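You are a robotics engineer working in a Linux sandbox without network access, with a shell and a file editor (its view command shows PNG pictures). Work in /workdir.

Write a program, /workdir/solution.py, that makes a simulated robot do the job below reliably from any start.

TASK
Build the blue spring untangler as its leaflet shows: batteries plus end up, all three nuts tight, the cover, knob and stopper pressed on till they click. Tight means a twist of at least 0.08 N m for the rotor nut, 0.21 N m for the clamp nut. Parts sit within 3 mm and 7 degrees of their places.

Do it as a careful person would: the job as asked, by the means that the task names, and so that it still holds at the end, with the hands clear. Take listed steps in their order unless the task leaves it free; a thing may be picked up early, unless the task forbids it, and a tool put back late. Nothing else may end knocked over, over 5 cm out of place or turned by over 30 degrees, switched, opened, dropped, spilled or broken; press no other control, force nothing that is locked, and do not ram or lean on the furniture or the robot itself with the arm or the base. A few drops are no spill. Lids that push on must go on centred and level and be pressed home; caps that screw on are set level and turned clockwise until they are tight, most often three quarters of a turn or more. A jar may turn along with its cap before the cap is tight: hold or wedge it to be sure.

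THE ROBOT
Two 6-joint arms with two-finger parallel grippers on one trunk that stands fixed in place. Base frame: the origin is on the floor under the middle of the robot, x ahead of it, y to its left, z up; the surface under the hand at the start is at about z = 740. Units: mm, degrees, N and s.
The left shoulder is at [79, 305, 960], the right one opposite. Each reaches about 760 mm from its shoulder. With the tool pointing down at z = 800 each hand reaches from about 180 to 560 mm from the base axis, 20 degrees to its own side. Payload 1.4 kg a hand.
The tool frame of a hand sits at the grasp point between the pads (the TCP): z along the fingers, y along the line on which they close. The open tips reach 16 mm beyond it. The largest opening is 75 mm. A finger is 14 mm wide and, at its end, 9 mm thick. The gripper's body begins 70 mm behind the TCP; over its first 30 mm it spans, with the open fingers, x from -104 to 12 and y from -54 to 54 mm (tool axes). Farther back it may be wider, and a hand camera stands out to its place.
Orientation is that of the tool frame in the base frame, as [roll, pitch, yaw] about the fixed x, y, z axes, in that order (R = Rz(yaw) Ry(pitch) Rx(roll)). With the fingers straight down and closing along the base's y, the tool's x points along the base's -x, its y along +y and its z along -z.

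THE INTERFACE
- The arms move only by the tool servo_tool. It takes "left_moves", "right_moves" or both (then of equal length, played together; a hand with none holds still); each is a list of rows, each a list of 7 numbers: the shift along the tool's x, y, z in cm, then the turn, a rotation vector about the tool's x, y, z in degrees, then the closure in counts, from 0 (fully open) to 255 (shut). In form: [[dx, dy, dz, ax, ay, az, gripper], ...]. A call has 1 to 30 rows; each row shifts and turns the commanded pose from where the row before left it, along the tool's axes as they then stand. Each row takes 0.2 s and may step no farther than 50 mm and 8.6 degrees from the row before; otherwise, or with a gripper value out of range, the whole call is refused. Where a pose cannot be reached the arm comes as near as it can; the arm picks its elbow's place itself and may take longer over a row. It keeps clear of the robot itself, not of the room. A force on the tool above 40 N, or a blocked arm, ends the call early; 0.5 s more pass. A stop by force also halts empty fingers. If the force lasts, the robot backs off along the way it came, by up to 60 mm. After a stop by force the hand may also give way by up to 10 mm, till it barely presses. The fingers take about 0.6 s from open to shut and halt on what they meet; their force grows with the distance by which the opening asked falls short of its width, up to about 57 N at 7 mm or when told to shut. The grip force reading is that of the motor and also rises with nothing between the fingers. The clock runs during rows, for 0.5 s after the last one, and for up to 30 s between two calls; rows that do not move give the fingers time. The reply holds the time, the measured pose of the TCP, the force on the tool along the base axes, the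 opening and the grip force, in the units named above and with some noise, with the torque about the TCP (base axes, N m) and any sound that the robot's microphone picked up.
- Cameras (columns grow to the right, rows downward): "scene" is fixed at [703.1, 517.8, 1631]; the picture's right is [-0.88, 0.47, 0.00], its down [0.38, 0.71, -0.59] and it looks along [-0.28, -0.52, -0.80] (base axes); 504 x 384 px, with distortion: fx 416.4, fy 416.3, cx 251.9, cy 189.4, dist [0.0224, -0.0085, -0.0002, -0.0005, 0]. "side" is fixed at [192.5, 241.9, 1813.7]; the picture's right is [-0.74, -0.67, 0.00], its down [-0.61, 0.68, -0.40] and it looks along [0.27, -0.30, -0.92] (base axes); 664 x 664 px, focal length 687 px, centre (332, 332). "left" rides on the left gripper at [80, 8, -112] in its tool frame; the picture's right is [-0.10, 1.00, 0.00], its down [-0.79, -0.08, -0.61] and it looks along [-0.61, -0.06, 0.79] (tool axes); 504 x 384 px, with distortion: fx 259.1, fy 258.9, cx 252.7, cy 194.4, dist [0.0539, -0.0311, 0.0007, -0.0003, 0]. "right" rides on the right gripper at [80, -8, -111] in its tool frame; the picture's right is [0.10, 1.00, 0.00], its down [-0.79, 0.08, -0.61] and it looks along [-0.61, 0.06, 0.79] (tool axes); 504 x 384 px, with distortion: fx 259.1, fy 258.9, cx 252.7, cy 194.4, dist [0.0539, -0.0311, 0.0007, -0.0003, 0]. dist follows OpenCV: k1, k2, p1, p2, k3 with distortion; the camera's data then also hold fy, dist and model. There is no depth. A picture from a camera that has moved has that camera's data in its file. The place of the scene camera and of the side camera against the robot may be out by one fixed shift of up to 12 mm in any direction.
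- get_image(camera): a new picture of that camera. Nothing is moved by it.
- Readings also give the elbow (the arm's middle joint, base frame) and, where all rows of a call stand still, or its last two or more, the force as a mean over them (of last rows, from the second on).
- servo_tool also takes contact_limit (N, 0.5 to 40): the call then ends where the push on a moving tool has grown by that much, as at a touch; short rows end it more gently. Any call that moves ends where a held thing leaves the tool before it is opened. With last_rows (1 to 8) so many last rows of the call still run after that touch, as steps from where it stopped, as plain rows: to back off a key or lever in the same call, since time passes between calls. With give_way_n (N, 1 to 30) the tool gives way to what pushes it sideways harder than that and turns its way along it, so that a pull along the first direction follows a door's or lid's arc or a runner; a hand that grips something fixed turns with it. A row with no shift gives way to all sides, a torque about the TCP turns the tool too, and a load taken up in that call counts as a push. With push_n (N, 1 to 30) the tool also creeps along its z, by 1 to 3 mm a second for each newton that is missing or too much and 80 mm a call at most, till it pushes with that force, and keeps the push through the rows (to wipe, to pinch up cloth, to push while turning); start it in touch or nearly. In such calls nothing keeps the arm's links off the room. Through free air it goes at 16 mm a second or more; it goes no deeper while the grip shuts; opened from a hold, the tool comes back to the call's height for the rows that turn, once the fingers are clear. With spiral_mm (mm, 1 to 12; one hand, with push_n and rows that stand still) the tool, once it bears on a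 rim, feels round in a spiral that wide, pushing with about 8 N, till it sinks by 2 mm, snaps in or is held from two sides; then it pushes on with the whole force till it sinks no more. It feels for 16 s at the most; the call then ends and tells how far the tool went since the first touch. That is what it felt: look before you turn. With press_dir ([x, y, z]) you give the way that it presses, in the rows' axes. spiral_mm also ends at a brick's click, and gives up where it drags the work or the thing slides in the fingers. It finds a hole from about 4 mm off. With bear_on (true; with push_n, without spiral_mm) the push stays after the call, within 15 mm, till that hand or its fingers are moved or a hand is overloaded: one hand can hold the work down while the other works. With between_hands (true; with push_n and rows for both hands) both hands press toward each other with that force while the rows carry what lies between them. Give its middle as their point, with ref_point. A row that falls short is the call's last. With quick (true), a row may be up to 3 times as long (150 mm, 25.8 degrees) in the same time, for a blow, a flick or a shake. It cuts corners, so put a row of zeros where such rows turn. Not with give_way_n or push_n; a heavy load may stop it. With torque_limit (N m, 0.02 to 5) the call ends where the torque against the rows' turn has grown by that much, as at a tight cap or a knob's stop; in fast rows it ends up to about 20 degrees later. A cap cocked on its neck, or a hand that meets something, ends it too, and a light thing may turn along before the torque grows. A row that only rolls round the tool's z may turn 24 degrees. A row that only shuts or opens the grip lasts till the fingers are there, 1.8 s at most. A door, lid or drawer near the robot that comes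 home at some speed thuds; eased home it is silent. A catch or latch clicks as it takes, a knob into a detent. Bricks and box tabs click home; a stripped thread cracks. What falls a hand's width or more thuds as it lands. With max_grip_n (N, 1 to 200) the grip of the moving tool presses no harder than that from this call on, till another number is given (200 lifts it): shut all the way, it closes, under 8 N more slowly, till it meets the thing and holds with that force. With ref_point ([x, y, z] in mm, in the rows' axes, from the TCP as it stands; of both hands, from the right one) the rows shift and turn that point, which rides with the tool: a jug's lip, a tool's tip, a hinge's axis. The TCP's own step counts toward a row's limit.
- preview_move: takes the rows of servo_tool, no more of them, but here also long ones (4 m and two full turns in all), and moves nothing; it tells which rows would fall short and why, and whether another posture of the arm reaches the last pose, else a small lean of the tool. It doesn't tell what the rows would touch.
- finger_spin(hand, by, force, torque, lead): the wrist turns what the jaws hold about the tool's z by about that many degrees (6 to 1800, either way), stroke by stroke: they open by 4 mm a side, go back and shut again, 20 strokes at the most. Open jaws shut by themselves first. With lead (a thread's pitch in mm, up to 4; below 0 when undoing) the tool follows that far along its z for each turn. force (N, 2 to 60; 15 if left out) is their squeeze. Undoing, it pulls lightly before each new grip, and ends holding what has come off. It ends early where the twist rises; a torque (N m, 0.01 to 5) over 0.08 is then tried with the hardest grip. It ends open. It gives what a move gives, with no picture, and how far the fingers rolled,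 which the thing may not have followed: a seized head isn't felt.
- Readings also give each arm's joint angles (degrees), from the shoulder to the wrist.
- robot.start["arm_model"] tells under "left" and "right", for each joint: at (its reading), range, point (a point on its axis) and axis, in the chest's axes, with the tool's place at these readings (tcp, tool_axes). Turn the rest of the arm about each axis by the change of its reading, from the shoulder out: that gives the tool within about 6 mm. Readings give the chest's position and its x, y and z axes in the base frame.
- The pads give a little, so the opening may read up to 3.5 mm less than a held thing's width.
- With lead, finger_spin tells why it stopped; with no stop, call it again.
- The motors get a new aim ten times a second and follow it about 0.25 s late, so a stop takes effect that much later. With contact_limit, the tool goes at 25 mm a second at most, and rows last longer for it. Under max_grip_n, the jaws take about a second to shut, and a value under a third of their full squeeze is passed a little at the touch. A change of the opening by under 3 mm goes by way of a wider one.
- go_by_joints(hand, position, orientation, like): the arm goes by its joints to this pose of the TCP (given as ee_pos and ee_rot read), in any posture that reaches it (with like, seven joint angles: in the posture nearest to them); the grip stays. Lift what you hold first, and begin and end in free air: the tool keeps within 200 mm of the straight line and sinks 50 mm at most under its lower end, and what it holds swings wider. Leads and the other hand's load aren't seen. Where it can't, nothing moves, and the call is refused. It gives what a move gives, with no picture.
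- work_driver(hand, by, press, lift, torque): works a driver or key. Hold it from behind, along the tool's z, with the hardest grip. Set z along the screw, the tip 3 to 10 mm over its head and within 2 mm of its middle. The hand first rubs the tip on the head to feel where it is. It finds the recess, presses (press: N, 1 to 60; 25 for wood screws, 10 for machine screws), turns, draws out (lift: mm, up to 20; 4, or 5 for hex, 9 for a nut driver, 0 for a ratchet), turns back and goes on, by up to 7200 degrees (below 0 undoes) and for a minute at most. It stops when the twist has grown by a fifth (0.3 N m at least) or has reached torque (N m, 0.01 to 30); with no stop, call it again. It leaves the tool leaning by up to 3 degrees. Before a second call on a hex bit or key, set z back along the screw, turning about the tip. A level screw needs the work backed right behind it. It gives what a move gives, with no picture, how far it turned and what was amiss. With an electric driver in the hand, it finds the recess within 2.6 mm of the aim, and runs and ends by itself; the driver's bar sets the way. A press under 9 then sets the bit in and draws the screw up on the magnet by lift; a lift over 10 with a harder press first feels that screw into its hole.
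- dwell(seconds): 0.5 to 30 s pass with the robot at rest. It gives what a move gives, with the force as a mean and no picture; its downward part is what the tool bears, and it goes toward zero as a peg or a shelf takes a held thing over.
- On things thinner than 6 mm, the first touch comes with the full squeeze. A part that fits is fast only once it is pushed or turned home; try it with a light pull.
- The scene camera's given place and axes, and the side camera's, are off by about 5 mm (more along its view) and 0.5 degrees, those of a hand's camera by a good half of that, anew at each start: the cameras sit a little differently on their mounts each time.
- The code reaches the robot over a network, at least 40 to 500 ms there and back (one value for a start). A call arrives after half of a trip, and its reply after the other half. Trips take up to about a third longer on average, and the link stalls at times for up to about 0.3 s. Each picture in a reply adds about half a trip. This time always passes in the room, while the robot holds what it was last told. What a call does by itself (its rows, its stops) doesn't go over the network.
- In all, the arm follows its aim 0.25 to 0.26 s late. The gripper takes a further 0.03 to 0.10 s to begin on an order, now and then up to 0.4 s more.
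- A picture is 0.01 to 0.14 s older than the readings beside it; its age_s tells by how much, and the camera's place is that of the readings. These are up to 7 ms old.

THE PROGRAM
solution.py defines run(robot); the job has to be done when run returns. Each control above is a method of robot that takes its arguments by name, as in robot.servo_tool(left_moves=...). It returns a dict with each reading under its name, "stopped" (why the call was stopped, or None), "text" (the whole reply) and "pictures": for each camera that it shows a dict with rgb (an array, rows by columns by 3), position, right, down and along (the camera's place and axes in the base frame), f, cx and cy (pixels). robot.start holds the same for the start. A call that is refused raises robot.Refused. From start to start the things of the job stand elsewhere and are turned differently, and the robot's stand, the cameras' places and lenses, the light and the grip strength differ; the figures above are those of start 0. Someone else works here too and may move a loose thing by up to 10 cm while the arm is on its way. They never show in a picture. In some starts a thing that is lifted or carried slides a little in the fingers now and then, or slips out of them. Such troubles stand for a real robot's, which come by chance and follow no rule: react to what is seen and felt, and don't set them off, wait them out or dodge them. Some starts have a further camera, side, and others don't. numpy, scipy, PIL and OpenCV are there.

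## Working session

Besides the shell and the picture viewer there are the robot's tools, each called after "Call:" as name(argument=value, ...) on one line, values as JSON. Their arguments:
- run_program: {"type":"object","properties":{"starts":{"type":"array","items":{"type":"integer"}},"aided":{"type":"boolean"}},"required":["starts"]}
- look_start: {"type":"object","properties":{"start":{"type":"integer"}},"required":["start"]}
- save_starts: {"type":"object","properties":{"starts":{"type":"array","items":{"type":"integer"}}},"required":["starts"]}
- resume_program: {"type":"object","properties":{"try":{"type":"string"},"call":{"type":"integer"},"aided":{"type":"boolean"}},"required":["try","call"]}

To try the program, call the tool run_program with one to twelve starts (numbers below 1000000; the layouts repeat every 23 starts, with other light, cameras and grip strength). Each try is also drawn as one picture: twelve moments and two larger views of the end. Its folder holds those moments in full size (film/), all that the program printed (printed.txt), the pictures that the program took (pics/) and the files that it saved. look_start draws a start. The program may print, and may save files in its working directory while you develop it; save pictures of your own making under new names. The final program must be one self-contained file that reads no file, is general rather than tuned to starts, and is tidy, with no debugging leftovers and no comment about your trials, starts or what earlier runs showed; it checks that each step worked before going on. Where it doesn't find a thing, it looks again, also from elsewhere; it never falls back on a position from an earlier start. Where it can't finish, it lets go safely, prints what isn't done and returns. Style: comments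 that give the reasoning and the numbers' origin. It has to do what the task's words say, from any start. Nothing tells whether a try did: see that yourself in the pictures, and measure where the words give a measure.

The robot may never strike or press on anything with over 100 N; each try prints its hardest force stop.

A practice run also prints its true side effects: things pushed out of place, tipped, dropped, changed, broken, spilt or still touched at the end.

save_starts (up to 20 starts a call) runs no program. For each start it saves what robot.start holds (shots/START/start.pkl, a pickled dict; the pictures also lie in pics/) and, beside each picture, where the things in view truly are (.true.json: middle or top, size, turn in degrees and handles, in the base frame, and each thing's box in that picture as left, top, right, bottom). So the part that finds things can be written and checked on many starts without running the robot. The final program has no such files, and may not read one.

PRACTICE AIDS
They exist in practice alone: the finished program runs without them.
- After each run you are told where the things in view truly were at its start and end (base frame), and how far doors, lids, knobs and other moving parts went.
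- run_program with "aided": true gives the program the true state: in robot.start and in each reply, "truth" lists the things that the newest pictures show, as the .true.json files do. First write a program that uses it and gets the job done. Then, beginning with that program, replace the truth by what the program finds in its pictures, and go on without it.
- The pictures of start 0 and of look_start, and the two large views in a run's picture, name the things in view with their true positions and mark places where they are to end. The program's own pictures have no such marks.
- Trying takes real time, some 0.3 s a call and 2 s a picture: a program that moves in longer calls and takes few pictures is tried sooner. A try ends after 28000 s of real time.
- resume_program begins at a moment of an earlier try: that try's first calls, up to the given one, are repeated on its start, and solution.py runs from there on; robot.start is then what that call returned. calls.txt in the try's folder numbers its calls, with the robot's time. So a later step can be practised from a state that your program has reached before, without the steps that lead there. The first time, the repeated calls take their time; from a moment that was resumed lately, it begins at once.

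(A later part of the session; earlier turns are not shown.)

```bash
cd /workdir && cat src/5_planner.py
```

```text
# ---------------------------------------------------------------- what goes where

class Step:
    """One part's place. depth: how far it goes down from where it first could catch on something.

    on: the step whose part carries this one. click: it is pressed home. torque: it is screwed down (N m).
    """

    def __init__(self, kind, x, y, z, depth, on=None, click=False, torque=0.0):
        self.kind, self.seat, self.depth = kind, shift(x, y, z), depth
        self.on, self.click, self.torque, self.part = on, click, torque, None


def leaflet_steps():
    """In the leaflet's order; of two like parts the farther goes first, so that the nearer doesn't hide its place."""
    rotor, plate = Step(ROTOR, 0, 0, HOUSING + 9.9, 8.9), Step(PLATE, 0, 0, HOUSING + 59.6, 26.4)
    hopper = Step(HOPPER, 0, 0, HOUSING + 60.7, 7.8, plate)
    return [Step(CELL, CELLS[0] + 16, CELLS[1], DECK, 32.7), Step(CELL, CELLS[0] - 16, CELLS[1], DECK, 32.7),
            Step(DIAL, *KNOB, 29, 8.9, click=True), Step(COVER, *CELLS, 35.6, 7.1, click=True),
            Step(SPACER, 0, 0, HOUSING, 18.8), rotor, Step(ROTOR_NUT, 0, 0, HOUSING + 18.8, 12.1, torque=0.08),
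            Step(PEG, 0, SOCKET, HOUSING + 18.8, 6.9, rotor), Step(PEG, 0, -SOCKET, HOUSING + 18.8, 6.9, rotor),
            Step(BIN, CUP, 0, DECK, 4.8), Step(DRUM, 0, 0, HOUSING, 18.8), Step(SLIDE, CHUTE, 0, HOUSING, 7.3), plate,
            Step(CLAMP_NUT, 0, POST, HOUSING + 68.5, 17.5, torque=0.21),
            Step(CLAMP_NUT, 0, -POST, HOUSING + 68.5, 17.5, torque=0.21),
            hopper, Step(STOPPER, 0, 0, HOUSING + 96.7, 6, hopper, click=True)]


class Part:
    """A part as last seen; T is its pose in the frame of the untangler's base."""

    def __init__(self, kind, T):
        self.kind, self.T, self.fitted = kind, T, False

    def points(self):
        return move(self.T, self.kind.points)

    def middle(self):
        return move(self.T, self.kind.middle)


# ---------------------------------------------------------------- grips
# A grip is a heading about the part's z and an angle about the line on which the fingers close (0: from
# straight above). The steps are finer near the steepest angles at which the hand still clears the table.

ANGLES = np.r_[-180:-50:10, -50:-30:4, -30:40:5, 40:66:3, 70:80:5, 80:180:10]
RISE = 45.0  # a hand comes straight down this far: more than the deepest seat and the tallest part above a grip


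def holds(kind, angle, rest):
    """Tool poses on a part at this angle, the longest hold first, and what each costs.

    The tips stay above the kind's floor, and 2 mm over the table that the part lies on in the pose rest.
    Of like holds, the one in the middle of the fingertip keeps the rest of the hand farthest off.
    """
    R = Ry(-angle) @ DOWN
    x, z = np.meshgrid(np.arange(-18, 18.1), np.arange(kind.zone[0] - 15, kind.zone[1] + 15))
    at = np.c_[x.ravel(), np.zeros(x.size), z.ravel()]
    tips = at[:, None] + move(R, [(7, 0, 16), (-7, 0, 16)])
    at = at[(move(rest, tips)[..., 2].min(1) >= 2) & ((tips[..., 2].min(1) >= kind.floor) | (abs(angle) > 66 and lean(rest) > 10))]
    on_pad = (np.linspace(*kind.zone, 12)[:, None] * [0, 0, 1] - at[:, None]) @ R[:3, :3]
    inside = np.minimum(7 - np.abs(on_pad[..., 0]), np.minimum(16 - on_pad[..., 2], on_pad[..., 2] + 6))
    hold = np.clip(inside / 4, 0, 1).mean(1) * np.ptp(kind.zone)
    order = np.argsort(0.05 * norm(on_pad.mean(1) - [0, 0, 10]) - hold)[:(hold > 1.5).sum()]
    G = np.tile(R, (len(order), 1, 1))
    G[:, :3, 3] = at[order]
    return G, 6 / np.maximum(hold[order], 1)


class Grips:
    """Every grip that a part offers as it lies: the fingers must close nearly level.

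    G is the tool's pose on the held part and reach its pose before the fingers close. They differ only for
    the makeshift grips, which are drawn at random: off centre, with the tips alone, or askew so that the
    closing fingers turn the part into line.
    """

    known = {}

    def __init__(self, kind, T, makeshift=False):
        rest, rows, rng = kind.resting(pose(T[:3, :3], 0)), [], np.random.default_rng(0)
        for heading, width in kind.widths.items():
            seen_as = rest @ Rz(heading)
            if abs(seen_as[2, 1]) > 0.08 + 0.05 * (kind is SLIDE):
                continue
            for k in np.flatnonzero((seen_as @ Ry(-ANGLES))[:, 2, 2] > 0.15):
                key = kind.name, k, tuple(np.round(seen_as[2] * [10, 10, 10, 1]))
                    self.known[key] = holds(kind, ANGLES[k], seen_as)
                if len(self.known[key][1]):
                    rows.append((heading, k, width, *self.known[key]))
        grips = [(Rz(heading) @ G[0],) * 2 + (heading * 100 + k, width, width, cost[0]) for heading, k, width, G, cost in rows]
        for _ in range(4000 * makeshift * bool(rows)):
            heading, k, width, G, cost = rows[rng.integers(len(rows))]
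            i, (along, yaw, roll) = int(len(cost) * rng.random() ** 2), rng.uniform(-1, 1, 3)
            held = Rz(heading) @ shift(along * kind.flat, 0, 0) @ G[i]
            yaw *= 5 if len(kind.widths) > 6 and lean(T) < 10 else 30
            roll *= 20 * (kind.radius < 15) * rng.integers(2)
            pivot = pose(np.c_[np.cross(held[:3, 1], rest[2, :3]), held[:3, 1], rest[2, :3]], move(held, [0, 0, 9]))
            skew = pivot @ Rz(yaw) @ Rx(roll) @ np.linalg.inv(pivot)
            askew = math.radians(math.hypot(yaw * (abs(yaw) > 5 or len(kind.widths) <= 6), roll))
            grips.append((held, skew @ held, 0, width, (width + 18 * math.sin(askew)) / math.cos(askew),
                          2 + cost[i] + 12 * askew + along ** 2))
        grips = grips or [(np.eye(4), np.eye(4), 0, 0, 0, np.inf)]
        self.G, self.reach, self.key, self.width, self.span, self.cost = (np.array(c) for c in zip(*grips))

    def only(self, rows):
        other = copy.copy(self)
        other.__dict__ = {name: column[rows] for name, column in vars(self).items()}
        return other


class Site:
    """What each grip G costs an arm with the part at each of the poses; the way is checked only when asked.

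    Pairs of a pose and a grip with the same key put the hand in the same place.
    """

    def __init__(self, arm, kind, poses, G, widths, obstacles, keys=None):
        self.arm, self.kind, self.poses = arm, kind, np.reshape(poses, (-1, 4, 4))
        self.obstacles = obstacles[cKDTree(self.poses[:, :3, 3]).query(obstacles, distance_upper_bound=240)[0] < 240]
        shape = len(self.poses), len(G)
        _, first, slot = np.unique(np.arange(np.prod(shape)) if keys is None else keys, True, True)
        self.pose, grip = np.unravel_index(first, shape)
        self.slot, self.width, self.tools = slot.reshape(shape), widths[grip], self.poses[self.pose] @ G[grip]
        height = self.tools[:, 2]
        body = (height[:, :3] @ HAND_CORNERS.T).min(1) + height[:, 3]
        tips = 16 * height[:, 2] - np.abs(height[:, 0]) * 7 - np.abs(height[:, 1]) * (self.width / 2 + 12) + height[:, 3]
        self.opening, self.lowest = np.full(len(first), np.nan), np.minimum(body, tips)
        self.cost = np.where((body < TABLE + 3) | (tips < TABLE + 1), np.inf, crowding((body - TABLE) / 3))
        # at 10 degrees of tilt a push straight down puts no moment on the soft wrist
        self.cost += ((np.degrees(np.arcsin(-height[:, 0])) - 10) / 30) ** 2
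        k = np.flatnonzero(np.isfinite(self.cost))
        self.cost[k] += np.maximum(*(strain(arm.joints(up(z) @ self.tools[k])) for z in (0, RISE)))

    def check(self, k):
        """Choose the opening that leaves most room on the way straight down, and add the cost of what it leaves."""
        to_tool, width = inv(self.tools[k]), self.width[k]
        way = np.array([0, 9, 22, RISE])[:, None, None] * [0, 0, 1]
        own = (move(self.poses[self.pose[k]], self.kind.points) - way).reshape(-1, 3)
        best, self.opening[k] = 0, 0
        if width < 69 and hand_gap(move(to_tool, own), width + 4) > 0.2:
            P = (self.obstacles[self.obstacles[:, 2] > self.lowest[k] - 8] - way).reshape(-1, 3)
            P = move(to_tool, P[P[:, 2] > self.lowest[k] - 8])
            for play in (8, 5, 3, 2):
                opening = min(width + 2 * play, 74)
                room = min(hand_gap(P, opening), play)
                if room > best:
                    best, self.opening[k] = room, opening
                if room >= play - 1 or room < play - 9:
                    break
        self.cost[k] += crowding(best) if best > 0.5 else np.inf

    def cheapest(self, extra, count=1):
        """The grips that cost least here, with what each costs besides."""
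        while True:
            total = self.cost[self.slot[0]] + extra
            rows = [k for k in np.argsort(total)[:count] if total[k] < 60]
            fresh = [k for k in self.slot[0, rows] if np.isnan(self.opening[k])]
            if not fresh:
                return rows, total[rows]
            for k in fresh:
                self.check(k)


def crowding(room):
    """Cost of passing this close (mm); the hand's place is good to about 1.5 mm."""
    return (np.maximum(5.5 - room, 0) / 1.5) ** 2


class Carry:
    """The cheapest way for one arm to take a part from one site to another; cost is infinite if there is none."""

    def __init__(self, grips, start, end, worst, extra=0.0):
        self.cost, self.arm = np.inf, start.arm
        while True:
            total = grips.cost + start.cost[start.slot] + end.cost[end.slot] + extra
            k, grip = np.unravel_index(np.argmin(total), total.shape)
            a, b = start.slot[0, grip], end.slot[k, grip]
            if not total[k, grip] < worst:
                return
            if np.isnan(start.opening[a]):
                start.check(a)
            elif np.isnan(end.opening[b]):
                end.check(b)
            else:
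                break
        self.cost, self.G, self.reach, self.width = total[k, grip], grips.G[grip], grips.reach[grip], grips.width[grip]
        self.start, self.end, self.opening, self.release = start.poses[0], end.poses[k], start.opening[a], end.opening[b]


def symmetries(kind):
    return np.arange(0, 360, 360 // kind.fold if kind.fold else 10)


class Bench:
    """Everything on the table, and the search for ways to move the parts about on it.

    All is kept in the frame of the untangler's base. That is loose; room is where this frame lay at first.
    """

    HULL, STORES, SHEET, ROBOT = BASE.points(3.5), FURNITURE.points(7), LEAFLET.points(9), SLAB.points(12)
    DIRECT = 15  # a dearer carry is worth setting the part down on the way

    def __init__(self, belief, arms):
        self.belief, self.arms, self.parts, self.steps = belief, arms, [], leaflet_steps()
        self.room, self.leaflet, self.failed = np.eye(4), LEAFLET_PLACE, []

    def world(self, T):
        return self.belief.base() @ T

    def rebase(self, before):
        """The base has left the pose before; what is not fixed to it has stayed where it was."""
        back = inv(self.belief.base()) @ before
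        self.room, self.leaflet = back @ self.room, back @ self.leaflet
        for part in self.parts:
            part.T = part.T if part.fitted else back @ part.T

    def missing(self):
        kinds = [step.kind for step in self.steps]
        return [kind for kind in dict.fromkeys(kinds) if kinds.count(kind) > sum(part.kind is kind for part in self.parts)]

    def obstacles(self, *without, parts=None):
        clouds = [self.HULL, move(self.room, self.STORES), move(self.leaflet @ shift(-3, 0, 0), self.SHEET)]
        clouds += [part.points() for part in (self.parts if parts is None else parts) if part not in without]
        return np.vstack([move(self.belief.base(), np.vstack(clouds)), self.ROBOT])

    def seat(self, step):
        """A seat that another part provides goes with that part as it was seen to lie, level."""
        if not step.on or not step.on.part:
            return step.seat
        T = step.on.part.T
        yaw = wrap(bearing(T[:, 0]), 180) if step.on.kind.fold else 0
        return shift(*T[:2, 3], 0) @ Rz(yaw) @ step.seat

    def sites(self, part, T, grips, obstacles):
        """For each arm, the site where the part is taken up; grips like those that went wrong cost more."""
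        sites = [Site(arm, part.kind, self.world(T), grips.reach, grips.span, obstacles) for arm in self.arms]
        for site in sites:
            for tool in self.failed:
                site.cost += 6 * np.exp(-norm((site.tools - tool)[:, :3].reshape(-1, 12) * ([5, 5, 5, 0.05] * 3)))
        return sites

    def ends(self, kind, T, grips, obstacles, turns):
        keys = (turns[:, None] * 100 + grips.key) % 36000
        return [Site(arm, kind, self.world(T) @ Rz(turns), grips.G, grips.width, obstacles, keys) for arm in self.arms]

    @staticmethod
    def carry(grips, starts, ends, worst):
        best = None
        for start, end in zip(starts, ends):
            way = Carry(grips, start, end, worst)
            if way.cost < worst:
                best, worst = way, way.cost
        return best

    def taking(self, part, obstacles):
        """What it costs at best to take the part up where it lies."""
        grips = Grips(part.kind, part.T)
        return min(min(site.cheapest(grips.cost)[1], default=np.inf) for site in self.sites(part, part.T, grips, obstacles))

    def spots(self, part, obstacles):
        """Free places on the table: the easiest, and the easiest for the left arm, the right, and both."""
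        x, y = np.meshgrid(np.arange(BENCH[0] + 30, 120, 12), np.arange(BENCH[2] + 50, BENCH[3] - 50, 12))
        grid = move(self.room, np.c_[x.ravel(), y.ravel(), np.zeros(x.size)])
        room = cKDTree(obstacles[:, :2]).query(move(self.belief.base(), grid)[:, :2])[0] - part.kind.radius
        reach = np.array([norm(move(self.belief.base(), grid)[:, :2] - shoulder(arm.side)[:2]) for arm in self.arms])
        cost = (np.maximum(45 - room, 0) / 10) ** 2 + np.where((room < 12) | (norm(grid - part.T[:3, 3]) < 5), np.inf, 0)
        found = []
        for distance in (reach.min(0), *reach, reach.max(0)):
            k = np.argmin(cost + ((distance - 390) / 60) ** 2)
            if np.isfinite(cost[k]):
                found.append(shift(*grid[k]))
                cost[norm(grid - grid[k]) < 40] = np.inf
        return found

    def pedestal(self, part):
        """The top of the closed battery cover: from there a small part can be taken with the hand nearly level,
        which on the table its camera forbids, and only so does a hand from afar get between the posts."""
        free = part.kind.radius < 25 and lean(part.T) < 10 and part.T[2, 3] < HOUSING
        return [shift(-5, 8, COVER.height) @ step.seat for step in self.steps if free and step.kind is COVER and step.part]

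    def detour(self, part, T, seat, obstacles, worst):
        """The first carry of the best way that stands the part on a free spot and goes on from there to the seat."""
        kind, best, stands = part.kind, None, [np.eye(4)]
        grips, standing = Grips(kind, T), Grips(kind, np.eye(4))
        starts, seats = self.sites(part, T, grips, obstacles), self.ends(kind, seat, standing, obstacles, symmetries(kind))
        if lean(T) > 10:
            # the hand can't tilt through quite a right angle, but a part let go leaning by 7 degrees stands up
            stands.append(kind.resting(twist(np.r_[0, 0, 0, unit(np.cross(T[2, :3], [0, 0, 1])) * math.radians(7)])))
        for spot in self.spots(part, obstacles) + self.pedestal(part):
            there = self.sites(Part(kind, spot), spot, standing, obstacles) if kind.fold == 0 else None
            for stand in stands:
                turns = symmetries(kind) if lean(stand) < 1 else np.array([0])
                for yaw in (0,) if len(turns) > 6 else range(0, 360 // len(turns), 20):
                    then = spot @ Rz(yaw)
                    onward = self.carry(standing, there or self.sites(Part(kind, then), then, standing, obstacles),
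                                        seats, worst - 1)
                    first = onward and self.carry(grips, starts, self.ends(kind, then @ stand, grips, obstacles, turns),
                                                  worst - onward.cost)
                    if first:
                        best, worst = first, first.cost + onward.cost
            if worst < 7:
                break
        return best

    def aside(self, part, obstacles, worst=60):
        """A carry to an easy spot by whatever grip is to be had; the part stays lying as it lies.

        One that lies on its side is laid so that the hand can come at it from both ends.
        """
        best, rest = None, part.kind.resting(pose(part.T[:3, :3], 0))
        grips = Grips(part.kind, part.T, makeshift=True)
        poses = np.array([self.world(spot) @ Rz(yaw) @ rest
                          for spot in self.spots(part, obstacles) for yaw in range(0, 360, 15)]).reshape(-1, 4, 4)
        for start in self.sites(part, part.T, grips, obstacles) if len(poses) else ():
            rows = start.cheapest(grips.cost, 8)[0]
            if rows:
                few = grips.only(rows)
                out = unit(poses[:, :2, 3] - shoulder(start.arm.side)[:2])
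                way = Carry(few, self.sites(part, part.T, few, obstacles)[self.arms.index(start.arm)],
                            Site(start.arm, part.kind, poses, few.G, few.width, obstacles), worst,
                            4 * ((poses[:, :2, 2] * out).sum(1)[:, None] - 0.4 * (lean(rest) > 10)) ** 2)
                if way.cost < worst:
                    best, worst = way, way.cost
        return best

    def burden(self, part):
        """A loose part that stands on this one or hangs over it."""
        mine = part.points()
        for other in self.parts:
            if other is not part and not other.fitted and norm(other.T[:2, 3] - part.T[:2, 3]) < 100:
                gap = other.points()[::2, None] - mine[::2]
                if np.any((norm(gap[..., :2]) < 2.5) & (gap[..., 2] > 0)) and other.middle()[2] > part.middle()[2] + 6:
                    return other
        return None

    def plan(self, part, step):
        """The next carry on the way to this step: the part to carry, the carry, and whether it ends in the seat."""
        kind, obstacles, seat, above = part.kind, self.obstacles(part), self.seat(step), self.burden(part)
        if above:
            return above, self.aside(above, self.obstacles(above)), False
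        ways = []
        for T in [part.T] + [part.T @ up(kind.height) @ OVER] * (kind is PEG and lean(part.T) > 10):
            grips = Grips(kind, T)
            direct = self.carry(grips, self.sites(part, T, grips, obstacles),
                                self.ends(kind, seat, grips, obstacles, symmetries(kind)), 45)
            if direct and direct.cost < self.DIRECT:
                return part, direct, True
            first = self.detour(part, T, seat, obstacles, direct.cost - 3 if direct else 45)
            ways += [(first, False)] if first else [(direct, True)] if direct else []
        if ways:
            return part, *min(ways, key=lambda way: way[0].cost)
        way = self.aside(part, obstacles)
        if way is None:
            for other in sorted(self.parts, key=lambda other: norm(other.T[:3, 3] - part.T[:3, 3]))[1:4]:
                if not other.fitted and self.aside(part, self.obstacles(part, other)):
                    return other, self.aside(other, self.obstacles(other)), False
        return part, way, False

    def wrench(self, step):
        """For turning a nut: the arm, the grip, the opening, and the headings from and to which it turns."""
        seat, obstacles, grips, best = self.seat(step), self.obstacles(step.part), Grips(step.kind, np.eye(4)), (np.inf,)
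        grips, turns = grips.only(grips.key < 100), np.arange(0, 360, 5)
        for arm in self.arms:
            site = Site(arm, step.kind, self.world(seat) @ Rz(turns), grips.G, grips.width, obstacles)
            for span in (120, 90, 70, 60, 50, 40, 30):
                while True:
                    windows = site.slot[(np.arange(72)[:, None] + np.arange(span // 5 + 1)) % 72]
                    total = site.cost[windows].max(1) + grips.cost + 300 / span  # short strokes take time
                    first, grip = np.unravel_index(np.argmin(total), total.shape)
                    fresh = [k for k in windows[first, :, grip] if np.isnan(site.opening[k])]
                    if not fresh or not total[first, grip] < best[0]:
                        break
                    site.check(fresh[len(fresh) // 2])
                if total[first, grip] < best[0]:
                    best = (total[first, grip], arm, grips.G[grip], site.opening[windows[first, :, grip]].min(),
                            turns[first] + span, turns[first])
        if best[0] == np.inf:
            raise Setback(f'no way to turn the {step.kind.name}')
        return best[1:]

    def hemmed_in(self):
        """A loose part that would be much harder to take once the steps before its own are done."""
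        built, loose = [], [part for part in self.parts if not part.fitted]
        for step in self.steps:
            for part in loose if not step.part else ():
                if part.kind is step.kind and norm(part.T[:2, 3]) < 200:
                    if self.taking(part, self.obstacles(parts=built)) > self.taking(part, self.obstacles(part)) + 5:
                        return part
            built.append(step.part or Part(step.kind, step.seat))
        return None
```

```bash
cd /workdir && cat src/6_workshop.py
```

```text
# ---------------------------------------------------------------- looking and getting about

MARGIN = 30.0  # kept in free air, where an arm trails its aim and sags by up to a centimetre


def union(meshes):
    return sum(meshes[1:], meshes[0])


class Workshop(Bench):
    """The bench with the two arms: pictures that correct the belief, and ways through the air.

    focus is the part that the belief follows; holder is the arm that has it, if any.
    """

    LEVEL = pose([[0, 0, 1], [1, 0, 0], [0, 1, 0]], 0)  # a hand's camera hangs upside down

    def __init__(self, robot):
        belief = Belief('base', 'part', *[(hand, what) for hand in ('left', 'right') for what in ('offsets', 'mount', 'play')])
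        super().__init__(belief, [Arm(robot, belief, hand) for hand in ('left', 'right')])
        self.robot, self.focus, self.holder, self.offset = robot, None, None, np.eye(4)
        self.surveyed = self.base_seen = False

    def other(self, arm):
        return self.arms[arm is self.arms[0]]

    def attend(self, part, mm, degrees):
        """Follow a part that rests somewhere, known this well along and about the base's axes."""
        middle = shift(*part.middle())
        self.focus, self.holder, self.offset = part, None, inv(middle) @ part.T
        turns = part.kind.fold or lean(part.T) % 170 > 10
        self.belief.reset('part', middle, spread(mm, degrees * np.array([1, 1, 1 if turns else 0.01])))

    def anchor(self, q=None):
        return (self.holder.tool(q) if self.holder else self.belief['base']) @ self.belief['part'] @ self.offset

    def placed(self):
        """The pose of the part in focus in the base's frame, brought up to date."""
        self.focus.T = inv(self.belief.base()) @ self.anchor().T
        return self.focus.T

    def built(self):
        return union([BASE] + [part.kind.mesh.at(part.T) for part in self.parts if part.fitted and part is not self.focus])

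    def loose(self, *without):
        if self.focus:
            self.placed()
        return [part.kind.mesh.at(self.world(part.T)) for part in self.parts
                if part not in without and (not part.fitted or part is self.focus)]

    def observe(self, view, mesh, anchor, others, least=0.5):
        """Fit a mesh, whose pose anchor() estimates, among the other meshes; learn from the fit if it is good."""
        def predict():
            return view.arm.camera(view.q).inv() @ anchor()

        expected, scene = predict().T, Scene(union(others).at(inv(view.arm.camera(view.q).T)))
        doubt = self.belief.doubt(predict()) + spread(0.25, 0.15)
        corners = mesh.V[::1 + len(mesh.V) // 12]
        moved = [view.pixel(move(expected @ twist(x), corners)) for x in np.vstack([np.zeros(6), np.linalg.cholesky(doubt).T])]
        pixels = np.median(norm(norm(np.array(moved[1:]) - moved[0]).T))
        starts = [expected]
        if pixels > 4:
            reach = int(min(3 * pixels, 80))
            starts += [best_shift(view, mesh, Rz(roll) @ expected, reach, scene) for roll in ((-4, 0, 4) if pixels > 12 else (0,))]
        sigmas = (4, 3, 2, 1.5, 1, 0.7) if pixels > 4 else (3, 2, 1.2, 0.7) if pixels > 1.8 else (2, 1.4, 1, 0.7)
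        step = 3.0 if len(mesh.V) > 600 else 2.0
        fit = max((Fit(view, mesh, expected, doubt, scene, start, sigmas, step) for start in starts), key=lambda fit: fit.proof)
        fit.good = fit.share >= least and fit.count >= 20
        if fit.good:
            self.belief.learn(predict, fit, doubt)
            view.T = view.arm.camera(view.q).T
        return fit

    def see_base(self, view):
        """Where the base does not fit, it may have slid; that is believed only if it then fits much better."""
        def observe(least):
            return self.observe(view, self.built(), lambda: self.belief['base'], others, least)

        before, others = self.belief.base(), self.loose() + [arm.mesh() for arm in self.arms]
        fit = observe(0.45 if self.surveyed else 0.5)
        if self.surveyed and not fit.good and fit.count > 200:
            known = self.belief.P.copy()
            self.belief.blur('base', spread((6, 6, 0), (0, 0, 3)))
            fit = observe(max(fit.share + 0.12, 0.5))
            self.belief.P = self.belief.P if fit.good else known
        if self.surveyed:
            self.rebase(before)
        return fit

    def see_focus(self, view):
        others = self.loose(self.focus) + [self.built().at(self.belief.base())] + [arm.mesh() for arm in self.arms]
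        fit = self.observe(view, self.focus.kind.mesh, self.anchor, others, 0.65)
        self.placed()
        return fit

    def see_fingers(self, view):
        arm = view.arm
        return self.observe(view, fingers(arm.width), arm.tool, [PALM.at(arm.tool().T)])

    def look(self, arm):
        """A picture of the part in focus; whether that was where it should be, or had only slid in the fingers."""
        view = arm.view()
        self.base_seen = self.see_base(view).good
        fit = self.see_focus(view)
        if self.holder and fit.count >= 20 and fit.proof < 0.6:
            self.belief.blur('part', spread((4, 0.2, 4), (0.5, 6, 0.5)))
            fit = self.see_focus(view)
        return fit.good

    def cargo(self, arm, q):
        """Points of the arm at the reading q, with what it holds."""
        if arm is not self.holder:
            return arm.points(q)
        return np.vstack([arm.points(q), move(self.anchor(q).T, self.focus.kind.points[::4])])

    def clearance(self, arm, *postures):
        """A function of the arm's reading: its distance from the room, and from the other arm in those postures.

        The other arm counts 35 mm larger, since the robot keeps a distance of its own. While a part is missing,
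        it might stand anywhere.
        """
        floor = TABLE + max((kind.height for kind in self.missing()), default=0)
        room = cKDTree(self.obstacles(self.focus if self.holder else None))
        mates = [cKDTree(self.cargo(self.other(arm), q)) for q in postures]

        def gap(q):
            P = self.cargo(arm, q)
            return min([P[:, 2].min() - floor, room.query(P, distance_upper_bound=70)[0].min()]
                       + [mate.query(P, distance_upper_bound=105)[0].min() - 35 for mate in mates])

        return gap

    def way_up(self, arm, q, margin=MARGIN):
        """Readings from q straight up until the hand is that far from all things, or as far as the arm reaches."""
        gap, T, way = self.clearance(arm), arm.tool(q).T, [q]
        for higher in arm.joints(np.array([up(z) @ T for z in range(10, 200, 10)])):
            if gap(way[-1]) >= margin or np.isinf(strain(higher)):
                break
            way.append(higher)
        return way

    def route(self, arm, start, goal, margin):
        """Postures through which to go, as low as keeps the margin, and the share of the margin that they keep.

        Where an end has less room than that, the way need only gain room as it leaves it.
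        """
        def raised(q, level):
            while forward(arm.side, q)[2, 3] < level and q[1] > -40:
                q = np.minimum(q + [0, -2, 0, 2, 0, 0], np.maximum(HIGHEST - 5, q))
            return q

        gap, ends, best = self.clearance(arm, self.other(arm).q), np.array([start, goal]), (-np.inf, [])
        at_ends = np.array([np.clip(gap(q), 3, margin) * 0.9 for q in ends])
        tucked = [np.array([q[0], -5, 105, 55, q[4] / 2, q[5]]) for q in ends]
        for middle in ([], tucked):
            for level in (0, 830, 880, 930, 980, 1040):
                via = [raised(start, level), *middle, raised(goal, level)]
                corners, kept = [start] + via + [goal], 1
                for a, b in zip(corners, corners[1:]):
                    for q in np.linspace(a, b, 2 + int((np.abs(b - a) / [1.5, 1.5, 2.5, 4, 4, 8]).max()))[1:-1]:
                        if kept > best[0]:
                            kept = min(kept, gap(q) / min(margin, *(at_ends + 2 * np.abs(q - ends).max(1))))
                if kept > best[0]:
                    best = kept, [q for before, q in zip(corners, via) if min(norm(q - before), norm(q - goal)) > 0.1]
                if best[0] >= 1:
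                    return best
        return best

    def travel(self, arm, goal, then=None, margin=MARGIN, within=None):
        """Go to the reading goal, first straight up out of any tight place, and with a pause at each corner.

        The other arm makes room if it is in the way, there or at the reading then.
        """
        if not np.isfinite(goal).all():
            raise Setback('out of reach')
        mate, out = self.other(arm), self.way_up(arm, arm.q, margin)
        near = cKDTree(mate.points())
        crowded = min(near.query(self.cargo(arm, q))[0].min() for q in (goal, goal if then is None else then)) < 60
        kept, via = (0, []) if crowded else self.route(arm, out[-1], goal, margin)
        if kept < 0.9 and mate is not self.holder and np.abs(mate.q - self.parking(mate)).max() > 5:
            self.park(mate)
            kept, via = self.route(arm, out[-1], goal, margin)
        if kept < 0.6:
            raise Setback('no free way')
        way = arm.shaken([q + arm.sag for q in out], [0] + [1.4] * len(out))[1:]
        way += [q for corner in out[1:][-1:] + via for q in (corner, corner)]
        pace = 0.75 if arm is self.holder else 1.0
        if within:
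            arm.settle(goal, within, way, pace)
        else:
            arm.send(way + [goal, goal], pace)

    def come_over(self, arm, T, height=RISE):
        """Go to at least this height over the tool pose T, and higher until there is room all round; returns how high."""
        if not np.isfinite(arm.joints(up(height) @ T)).all():
            raise Setback('out of reach')
        way = self.way_up(arm, arm.joints(up(height) @ T))
        self.travel(arm, way[-1], arm.joints(T), within=4)
        return height + 10 * (len(way) - 1)

    def withdraw(self, arm):
        """Straight up, until there is room all round."""
        way = arm.line(up(RISE) @ arm.tool().T, 6)
        way = list(way) + self.way_up(arm, way[-1])[1:]
        arm.settle(way[-1], 5, arm.shaken(way, [1.4] * (len(way) - 1)))

    @staticmethod
    def parking(arm):
        return np.array([45 * arm.side, -10, 100, 60, 0, 0])

    def park(self, arm):
        out, goal = self.way_up(arm, arm.q), self.parking(arm)
        via = self.route(arm, out[-1], goal, MARGIN)[1]
        arm.send(arm.shaken(out, [1.4] * len(out))[1:] + [q for corner in out[-1:] + via for q in (corner, corner)] + [goal])

    def vantage(self, arm, points, elevations, distances, unlike=(), postures=(), margin=MARGIN, worst=np.inf):
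        """The cost and the reading of the best place from which to see the points (world).

        It should look along none of the directions unlike, and keep clear of the other arm in those postures.
        The points are put 22 degrees off the camera's axis, in the middle of what the fingers leave free.
        """
        target = points.mean(0)
        azimuth, elevation, distance, roll = (x.ravel() for x in np.meshgrid(
            bearing(target - shoulder(arm.side)) + np.arange(-120, 121, 15), elevations, distances, (-45, -20, 0, 20, 45)))
        sight = Rz(azimuth) @ Ry(elevation)
        cameras = sight @ self.LEVEL @ Rz(roll) @ Rx(-22)
        cameras[:, :3, 3] = target - distance[:, None] * sight[:, :3, 0]
        q = arm.joints(cameras @ inv(arm.lens))
        cost = strain(q) + (distance / 120) ** 2 + np.abs(elevation - elevations[0]) / 15
        cost += np.nan_to_num(np.abs(q - arm.q)).sum(1) / 200
        for direction in unlike:
            cost += 5 * (sight[:, :3, 0] @ unit(direction)) ** 4
        gap, best = self.clearance(arm, *postures), (worst, None)
        things = union([self.built().at(self.belief.base())] + self.loose(self.focus) + [self.other(arm).mesh(x) for x in postures[:1]])
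        for k in np.argsort(cost)[:250]:
            if cost[k] >= best[0]:
                break
            room = gap(q[k])
            if room >= margin:
                P = move(inv(cameras[k]), points)
                hidden = np.mean((1 - Scene(things.at(inv(cameras[k]))).cast(P)[1]) * P[:, 2] > 3)
                total = cost[k] + 8 * hidden + max(1 - (room - margin) / 15, 0)
                best = (total, q[k]) if total < best[0] else best
        return best

    def spot_base(self, picture):
        """The base's pose from a fixed camera, or None: the largest patches of its blue, then the shape's edges."""
        view, fits = View(picture), []
        hue, saturation, _ = cv2.split(cv2.cvtColor(view.rgb, cv2.COLOR_RGB2HSV))
        blue = cv2.morphologyEx(((hue > 95) & (hue < 112) & (saturation > 70)).astype(np.uint8), cv2.MORPH_OPEN, np.ones((5, 5)))
        _, _, stats, centres = cv2.connectedComponentsWithStats(blue)
        mesh = self.built()
        for k in 1 + np.argsort(-stats[1:, 4])[:2]:
            for yaw in (0, -10, 10, -20, 20, -30, 30):
                middle = view.on_plane(centres[k], TABLE + 30)[0]
                T = inv(view.T) @ shift(*middle[:2], TABLE) @ Rz(yaw) @ shift(33, -28, 0)
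                fits.append(Fit(view, mesh, T, spread((30, 30, 5), (0.5, 0.5, 8)), None,
                                best_shift(view, mesh, T, 12), (2, 1.2, 1, 0.7), 2.0))
        fit = max(fits, key=lambda fit: fit.proof, default=None)
        if fit and fit.share > 0.52:
            T = view.T @ fit.T
            return shift(*T[:2, 3], TABLE) @ Rz(bearing(T[:, 0]))
        return None

    def find_base(self):
        """To within 15 mm, which is how well the fixed cameras' places are known; if need be with the arms drawn back."""
        pictures = self.robot.start['pictures']
        T = self.spot_base(pictures['scene'])
        for arm in self.arms if T is None else ():
            arm.send([np.array([arm.q[0], -10, 100, 60, 0, 0]), self.parking(arm)])
        for camera in ('scene', 'side'):
            if T is None and camera in pictures:
                T = self.spot_base(self.robot.get_image(camera=camera)['pictures'][camera])
        if T is None:
            raise Hopeless('the base is not to be seen')
        self.belief.reset('base', T, spread((15, 15, 0), (0, 0, 2)))

    def calibrate(self, arm, prepare):
        """Pictures of the base from several sides, and of the fingers at several openings, tell the arm's errors.

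        Until the first of them the hand may be 40 mm off, so it keeps well away.
        """
        points, sights, good = move(self.belief.base(), BASE.points(40)), [], []
        for opening, elevations in zip((75, 20, 48, 75, 30, 75, 60), ((55,), (35,), (60,), (40,)) * 2):
            margin = MARGIN if good else 65
            arm.opening = opening
            q = self.vantage(arm, points, elevations + (45,), (270, 330, 400), sights, margin=margin)[1]
            self.travel(arm, q, margin=margin)
            view = arm.view()
            self.see_fingers(view)
            good += [prepare(view)] if self.see_base(view).good else []
            sights.append(points.mean(0) - view.T[:3, 3])
            if len(good) == 4:
                return good[1:]
        raise Setback(f'the {arm.hand} camera does not make out the base')
```

```bash
cd /workdir && cat src/7_finding.py
```

```text
# ---------------------------------------------------------------- finding the parts

def ramp(x, none, full):
    return np.clip((x - none) / (full - none), 0, 1)


def colours(rgb, grey, table):
    """How well each pixel fits each of the kit's colours, from 0 to 1; the masks show grey fingers and the table.

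    Logarithms of red and blue over green don't change with the light. Hues and least strengths are those
    measured on the parts; wood has hue -45 and strength 0.3. Where the table shines it is as grey as a part,
    so a grey part must also stand out from the table round it.
    """
    def split(picture):
        log = np.log(picture + np.float32(10))
        return log[..., ::2] - log[..., 1:2], log.mean(2)

    bare = np.where(table[..., None], rgb, np.median(rgb[table], 0).astype(np.uint8))[::4, ::4]
    tint, light = split(cv2.GaussianBlur(rgb.astype(np.float32), (0, 0), 0.7))
    usual_tint, usual_light = split(cv2.resize(cv2.medianBlur(bare.copy(), 37), rgb.shape[1::-1]))
    light, odd, tint = light - usual_light, norm(tint - usual_tint), tint - np.median(tint[grey], 0)
    hue, strength = np.degrees(np.arctan2(tint[..., 1], tint[..., 0])), norm(tint)
    paint = {name: ramp(np.abs(wrap(hue - middle)), 1.6 * wide, wide) * ramp(strength, 0.6 * least, least)
             for name, middle, wide, least in (('red', -6, 17, 0.6), ('green', -142, 25, 0.4), ('yellow', -74, 13, 0.7),
                                               ('purple', 63, 25, 0.35), ('wood', -48, 25, 0.18))}
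    steel = ramp(strength, 0.3, 0.2) * ramp(tint[..., 0] - tint[..., 1], 0.3, 0.15) * ramp(np.hypot(light / 0.35, odd / 0.17), 0.5, 1)
    return dict(paint, steel=steel, dark=steel * ramp(light, 0.3, 0), light=steel * ramp(light, -0.2, 0.2))


def headings(kind, rest, step):
    """The turns about the vertical that give a part in this rest another look."""
    if lean(rest) % 170 > 10:
        return range(0, 180 if kind is PEG else 360, step)
    return range(0, 360 // kind.fold, step) if kind.fold else [0]


class Finder(Workshop):
    """Finds parts by their colour and outline in one picture, and proves them by their edges in several.

    A part seen clearly scores over 0.7 and one in poor light over 0.55; shadows, sheen and parts taken for
    other parts mostly stay under 0.55. So a middling score counts only once no better has turned up.
    """

    GRID = np.dstack(np.meshgrid(np.arange(*AREA[:2], 2.0), np.arange(*AREA[2:], 2.0), [15.0]))
    SURE, LIKELY, WORTH_A_LOOK = 0.66, 0.53, 0.42

    def grid(self):
        return move(self.room, self.GRID)

    def prepare(self, view):
        """Give a picture what the finder needs: the camera's place in the base's frame, and the colours."""
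        view.place, to_camera = inv(self.belief.base()) @ view.T, inv(view.T)
        view.hidden = view.outline(union([arm.mesh() for arm in self.arms] + [SLAB]).at(to_camera), 4)
        grey = view.outline(fingers(view.arm.width).at(to_camera @ view.arm.tool().T)) > 0
        P = move(inv(view.place), self.grid())
        view.grid = view.pixel(P)
        view.near = (P[..., 2] > 50) & (norm(P) < 520) & view.free(view.grid.reshape(-1, 2)).reshape(P.shape[:2])
        table = np.zeros_like(view.hidden)
        table[tuple(view.grid[view.near].astype(int).T[::-1])] = 1
        table = cv2.dilate(table, np.ones((5, 5))) > view.outline(union([BASE, LEAFLET.at(self.leaflet)]).at(inv(view.place)))
        view.paint = colours(view.rgb, grey, table | (table.sum() < 100))
        return view

    def stage(self, views):
        """Note in each picture what is known to stand in it, and mark the pixels where that might pass for a part.

        The base's blue and the tray pass for none (0), the plate only for light ones (1), the rest for any (2).
        """
        meshes = [BASE, FURNITURE.at(self.room), LEAFLET.at(self.leaflet)] + [part.kind.mesh.at(part.T) for part in self.parts]
        marks = [2 * (BASE.tone < 1), 2 * (FURNITURE.V[FURNITURE.F, 0].max(1) > TRAY[1]), 2]
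        marks += [2 - (part.kind is PLATE) for part in self.parts]
        scenery, marks = union(meshes), np.concatenate([np.full(len(mesh.F), mark) for mesh, mark in zip(meshes, marks)])
        for view in views:
            seen = scenery.at(inv(view.place))
            view.scene, view.marks = Scene(seen), 2 * view.hidden + view.outline(seen, 2, marks)

    @staticmethod
    def unexplained(view, kind):
        """The paint of this kind's colour, where nothing that is known accounts for it."""
        return np.float32(np.where(view.marks > (kind.colour not in ('light', 'steel')), 0.15, view.paint[kind.colour]))

    def find_leaflet(self, views):
        """Its foot is where wood gives way to paper; it stands within 25 mm and 5 degrees of its usual place."""
        poses = np.array([LEAFLET_PLACE @ shift(x, 0, 0) @ Rz(yaw) for x in range(-26, 27, 2) for yaw in np.arange(-5, 5.1, 0.5)])
        foot, score = np.arange(-180, 181, 8.0)[:, None] * [0, 1, 0, 0] + [0, 0, 0, 1], np.zeros(len(poses))
        for view in views:
            before, on = (view.pixel(np.einsum('nij,kj->nki', inv(view.place) @ poses, foot + offset)[..., :3])
                          for offset in ([-3, 0, 0, 0], [1.2, 0, 3, 0]))
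            free = view.free(on.reshape(-1, 2)).reshape(len(poses), -1).all(0)
            score += ((sample(view.paint['wood'], before) * sample(view.paint['light'], on))[:, free]).sum(1)
        self.leaflet = poses[np.argmax(score)]

    def patches(self, view, kind):
        """Unexplained patches of the kind's colour and about its size: how promising each is, and its cell of the grid."""
        flat, size = sample(self.unexplained(view, kind), view.grid), (kind.radius + kind.height / 2) / 6
        blob = (cv2.GaussianBlur(flat, (0, 0), size) - cv2.GaussianBlur(flat, (0, 0), 2.2 * size)) * view.near
        peaks = np.argwhere((blob > 0.12) & (blob == cv2.dilate(blob, np.ones((int(3 * size) | 1,) * 2))))
        far = norm(self.GRID[tuple(peaks.T)] - move(inv(self.room), view.place[:3, 3]))
        return sorted(zip(blob[tuple(peaks.T)] - far / 1500, map(tuple, peaks)))[-4:]

    @staticmethod
    def match(view, paint, kind, rest, pixel, floor):
        """How well the outline of a part that lies so fits the paint near this pixel, and its pose where it does best."""
        def lying(pixel):
            ray = view.rays(pixel)[0] @ view.place[:3, :3].T
            at = view.place[:3, 3] + ray * (floor + move(rest, kind.middle)[2] - view.place[2, 3]) / min(ray[2], -0.1)
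            return shift(*at[:2], floor) @ rest

        mask = view.outline(kind.mesh.at(inv(view.place) @ lying(pixel)), values=2 - kind.painted(rest))
        u, v, w, h = cv2.boundingRect(mask)
        if min(w, h) < 3 or not (mask == 1).any():
            return 0, rest
        mask, reach = np.pad(mask[v:v + h, u:u + w], 3), 4 + max(w, h) // 3
        inside, ring = mask == 1, cv2.dilate(mask, np.ones((7, 7))) * (mask == 0) > 0
        window = cv2.getRectSubPix(paint, (w + 6 + 2 * reach, h + 6 + 2 * reach), (u + (w - 1) / 2, v + (h - 1) / 2))
        score = cv2.matchTemplate(window, np.float32(inside / inside.sum() - 0.8 * ring / ring.sum()), cv2.TM_CCORR)
        _, best, _, offset = cv2.minMaxLoc(score)
        return best, lying(pixel + offset - reach)

    @staticmethod
    def showing(view, part):
        """The share of the part's painted faces that is in sight, and how much of that has the right colour."""
        kind, T = part.kind, inv(view.place) @ part.T
        P = move(T, kind.middle + (kind.points[::1 + len(kind.points) // 80] - kind.middle) * 0.85)
        if P[:, 2].min() < 30 or norm(P[0]) > 520:
            return 0, 0
        face, far = Scene(kind.mesh.at(T)).cast(P)
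        painted = (face >= 0) & kind.painted(part.T)[face]
        clear = painted & view.free(view.pixel(P)) & (view.scene.cast(P)[1] > far - 0.01)
        return (clear.sum() / painted.sum(), sample(view.paint[kind.colour], view.pixel(P[clear])[None]).mean()) if clear.any() else (0, 0)

    def verify(self, kind, T, views, reach=0):
        """Move a part to where its edges fit all these views best; with reach (px), from farther off.

        Returns the evidence, which grows with the edges found and so tells like poses apart, the score, and the part.
        """
        belief, middle, seen = Belief('part', 'camera'), shift(*move(T, kind.middle)), []
        belief.reset('part', middle, spread((5, 5, 4 if len(views) > 1 else 1), (0.7, 0.7, 8)))

        def predict():
            return belief['camera'].inv() @ belief['part'] @ (inv(middle) @ T)

        for view in views:
            belief.reset('camera', view.place, spread(1.5, 0.35))
            expected, doubt = predict().T, belief.doubt(predict())
            start = best_shift(view, kind.mesh, expected, reach, view.scene) if reach else None
            fit = Fit(view, kind.mesh, expected, doubt, view.scene, start, step=2.0)
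            seen.append((fit.proof * min(self.showing(view, Part(kind, view.place @ fit.T))[1] + 0.4, 1), fit.count))
            if fit.share > 0.5:
                belief.learn(predict, fit, doubt)
        score, count = np.array(seen).T
        # standing is by far the likeliest way to lie
        return ((score - 0.45 - 0.06 * (lean(T) > 10) - 0.06 * (lean(T) > 150)) @ count, score @ count ** 0.5 / (np.sum(count ** 0.5) + 1),
                Part(kind, belief.value['part'] @ inv(middle) @ T))

    def prove(self, kind, view, cell, views):
        """The score and the pose of a part of this kind at this cell of a view, by it and the three nearest other views."""
        def best(trials, count):
            return sorted(trials, key=lambda trial: -trial[0])[:count]

        paint, P = self.unexplained(view, kind), move(inv(view.place) @ self.room, self.GRID[cell])
        floor = max(move(view.place, P * min(view.scene.cast(P[None])[1][0], 2))[2], 0)
        matches = [max((self.match(view, paint, kind, Rz(yaw) @ rest, view.grid[cell], floor) for yaw in headings(kind, rest, 30)),
                       key=lambda match: match[0]) for rest in kind.rests]
        least = max(0.25, max(score for score, _ in matches) - 0.2)
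        trials = [self.verify(kind, T, [view], 6) for score, T in matches if score > least and floor < HOUSING + 30]
        trials = [trial for trial in best(trials, 2) if trial[1] > 0.35]
        if not trials:
            return 0, None
        for _, _, part in list(trials):
            middle = shift(*part.middle())
            trials += [self.verify(kind, middle @ Rz(yaw) @ inv(middle) @ part.T, [view])
                       for yaw in headings(kind, part.T, 18 if lean(part.T) % 170 < 10 else 180)[1:]]
        part = best(trials, 1)[0][2]
        others = [other for other in sorted(views, key=lambda other: norm(other.place[:3, 3] - part.middle()))
                  if other is not view and self.showing(other, part)[0] > 0.7][:3]
        return best([self.verify(kind, part.T, [view] + others, 5) for _, _, part in best(trials, 4)], 1)[0][1:]

    def ground(self, part):
        """Set the part down exactly on what is under it, if it rests nearly so; whether it could be there at all."""
        kind, P = part.kind, np.vstack([self.HULL, move(self.room, self.STORES)] + [other.points() for other in self.parts if other is not part])
        P = P[norm(P[:, :2] - part.middle()[:2]) < 70]
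        rest = max(kind.rests, key=lambda rest: rest[2, :3] @ part.T[2, :3])
        turn = part.T[:3, :3] @ rest[:3, :3].T
        if lean(turn) < 4:
            level = shift(*part.middle()[:2], 0) @ Rz(bearing(turn[:, 0])) @ rest
            low, under = part.points()[:, 2].min(), cKDTree(part.points()[:, :2]).query(P[:, :2])[0] < 1.5
            floors = np.r_[0, P[under & (P[:, 2] < low + 5), 2]]
            part.T = up(floors.max()) @ level if floors.max() > low - 6 else part.T
        inner = move(part.T, kind.middle + (kind.points - kind.middle) * 0.7)
        apart = all(norm(other.middle() - part.middle()) > min(kind.radius, 12) for other in self.parts if other is not part)
        return apart and (not len(P) or np.mean(cKDTree(P).query(inner)[0] < 2) < 0.15)

    def find(self, fresh, views):
        """Add the missing parts that the fresh views show; returns the doubtful ones.

        The plate comes first, since others may stand on it, and then the most promising.
        """
        self.stage(views)
        patches = [(*patch, kind, view) for view in fresh for kind in self.missing() for patch in self.patches(view, kind)]
        doubtful = []
        for _, cell, kind, view in sorted(patches, key=lambda patch: -patch[0] - (patch[2] is PLATE)):
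            if kind in self.missing() and view.marks[tuple(view.grid[cell].astype(int)[::-1])] < 2:
                score, part = self.prove(kind, view, cell, views)
                if score > self.SURE and self.ground(part):
                    self.parts.append(part)
                    self.stage(views)
                elif score > self.WORTH_A_LOOK:
                    doubtful.append((score, part))
        for part in self.parts:
            if not part.fitted:
                self.ground(part)
        return doubtful

    def visit(self, points, elevations, distances, views):
        """A picture of these points (base's frame), from a side that the views don't show, by the arm better placed."""
        points, best = move(self.belief.base(), points), (np.inf, None, None)
        sights = [points.mean(0) - view.T[:3, 3] for view in views]
        for arm in sorted(self.arms, key=lambda arm: norm(points.mean(0) - shoulder(arm.side))):
            cost, q = self.vantage(arm, points, elevations, distances, [x for x in sights if norm(x) < 380], worst=best[0])
            best = best if q is None else (cost, q, arm)
        _, q, arm = best
        if arm is None:
            raise Setback('there is no place to look from')
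        arm.opening = 75
        self.travel(arm, q)
        view = arm.view()
        self.see_base(view)
        return self.prepare(view)

    def accept(self, doubtful, least):
        for score, part in sorted(doubtful, key=lambda trial: -trial[0]):
            if score > least and part.kind in self.missing() and self.ground(part):
                self.parts.append(part)

    def search(self, views, near=None):
        """Look about until no part is missing: closely at doubtful things, else where one is likeliest to be yet.

        That is where little has been seen, and near the place where one went missing.
        """
        cells, fresh, doubtful, looked = self.grid()[2::5, 2::5].reshape(-1, 3), views, [], []
        hope = 1.0 * (cKDTree(move(inv(self.belief.base()), self.obstacles(parts=[]))).query(cells)[0] > 14) * (cells[:, 0] < 205)
        hope[(cells[:, 0] > self.leaflet[0, 3]) & (np.abs(cells[:, 1] - self.leaflet[1, 3]) < 200)] = 0
        if near is not None:
            hope = 0.02 * hope + np.exp(-(norm(cells[:, :2] - near[:2]) / 90) ** 2)
        for turn in range(36):
            doubtful += self.find(fresh, views)
            self.accept(doubtful, max(self.SURE - 0.013 * turn, self.LIKELY))
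            if not self.missing():
                return
            for view in fresh:
                P = move(inv(view.place), cells)
                seen = view.near[2::5, 2::5].ravel().copy()
                seen[seen] = view.scene.cast(P[seen])[1] > 0.98
                hope *= 1 - 0.85 * seen * ramp(norm(P), 520, 330)
            score, part = max(((score, part) for score, part in doubtful if part.kind in self.missing() and self.ground(part)
                               and sum(norm(part.middle() - point) < 20 for point in looked) < 2),
                              key=lambda trial: trial[0], default=(0, None))
            if part and (score > self.LIKELY or turn % 3 == 2):
                points, distances = part.points()[::12], (180, 230, 290)
            else:
                heap = cv2.GaussianBlur(hope.reshape(self.GRID[2::5, 2::5].shape[:2]), (0, 0), 4, borderType=cv2.BORDER_CONSTANT)
                close = norm(cells - cells[np.argmax(heap)]) < 75
                points = cells[close][np.argsort(-hope[close])[:60:2]]
                distances, hope = (250, 310, 370), hope * np.where(close, 0.6, 1)
            looked.append(points.mean(0))
            try:
                fresh = [self.visit(points, (60, 45, 75), distances, views)]
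            except Setback:
                fresh = []
            views = views + fresh
        raise Hopeless('not to be found: ' + ', '.join(kind.name for kind in self.missing()))

    def inspect(self, part):
        """Find a loose part anew in close pictures from two sides, and any that these show to have left their places."""
        views = []
        for elevations in ((55, 40), (35, 50)):
            views.append(self.visit(part.points()[::12], elevations, (170, 220, 280, 340), views))
        self.stage(views)
        for other in list(self.parts):
            colour = [share for sight, share in (self.showing(view, other) for view in views) if sight > 0.8]
            if other is part or not other.fitted and colour and max(colour) < 0.15:
                self.parts.remove(other)
        self.stage(views)
        again = self.verify(part.kind, part.T, views, 6)[1:]
        self.accept([trial for trial in self.find(views, views) + [again] if norm(trial[1].middle() - part.middle()) < 12],
                    self.LIKELY)
        if self.missing():
            self.search(views, part.middle())
        return min((other for other in self.parts if other.kind is part.kind and not other.fitted),
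                   key=lambda other: norm(other.middle() - part.middle()))

    def survey(self):
        self.find_base()
        views = [view for arm in self.arms for view in self.calibrate(arm, self.prepare)]
        self.find_leaflet(views)
        self.search(views)
        self.surveyed = True
```

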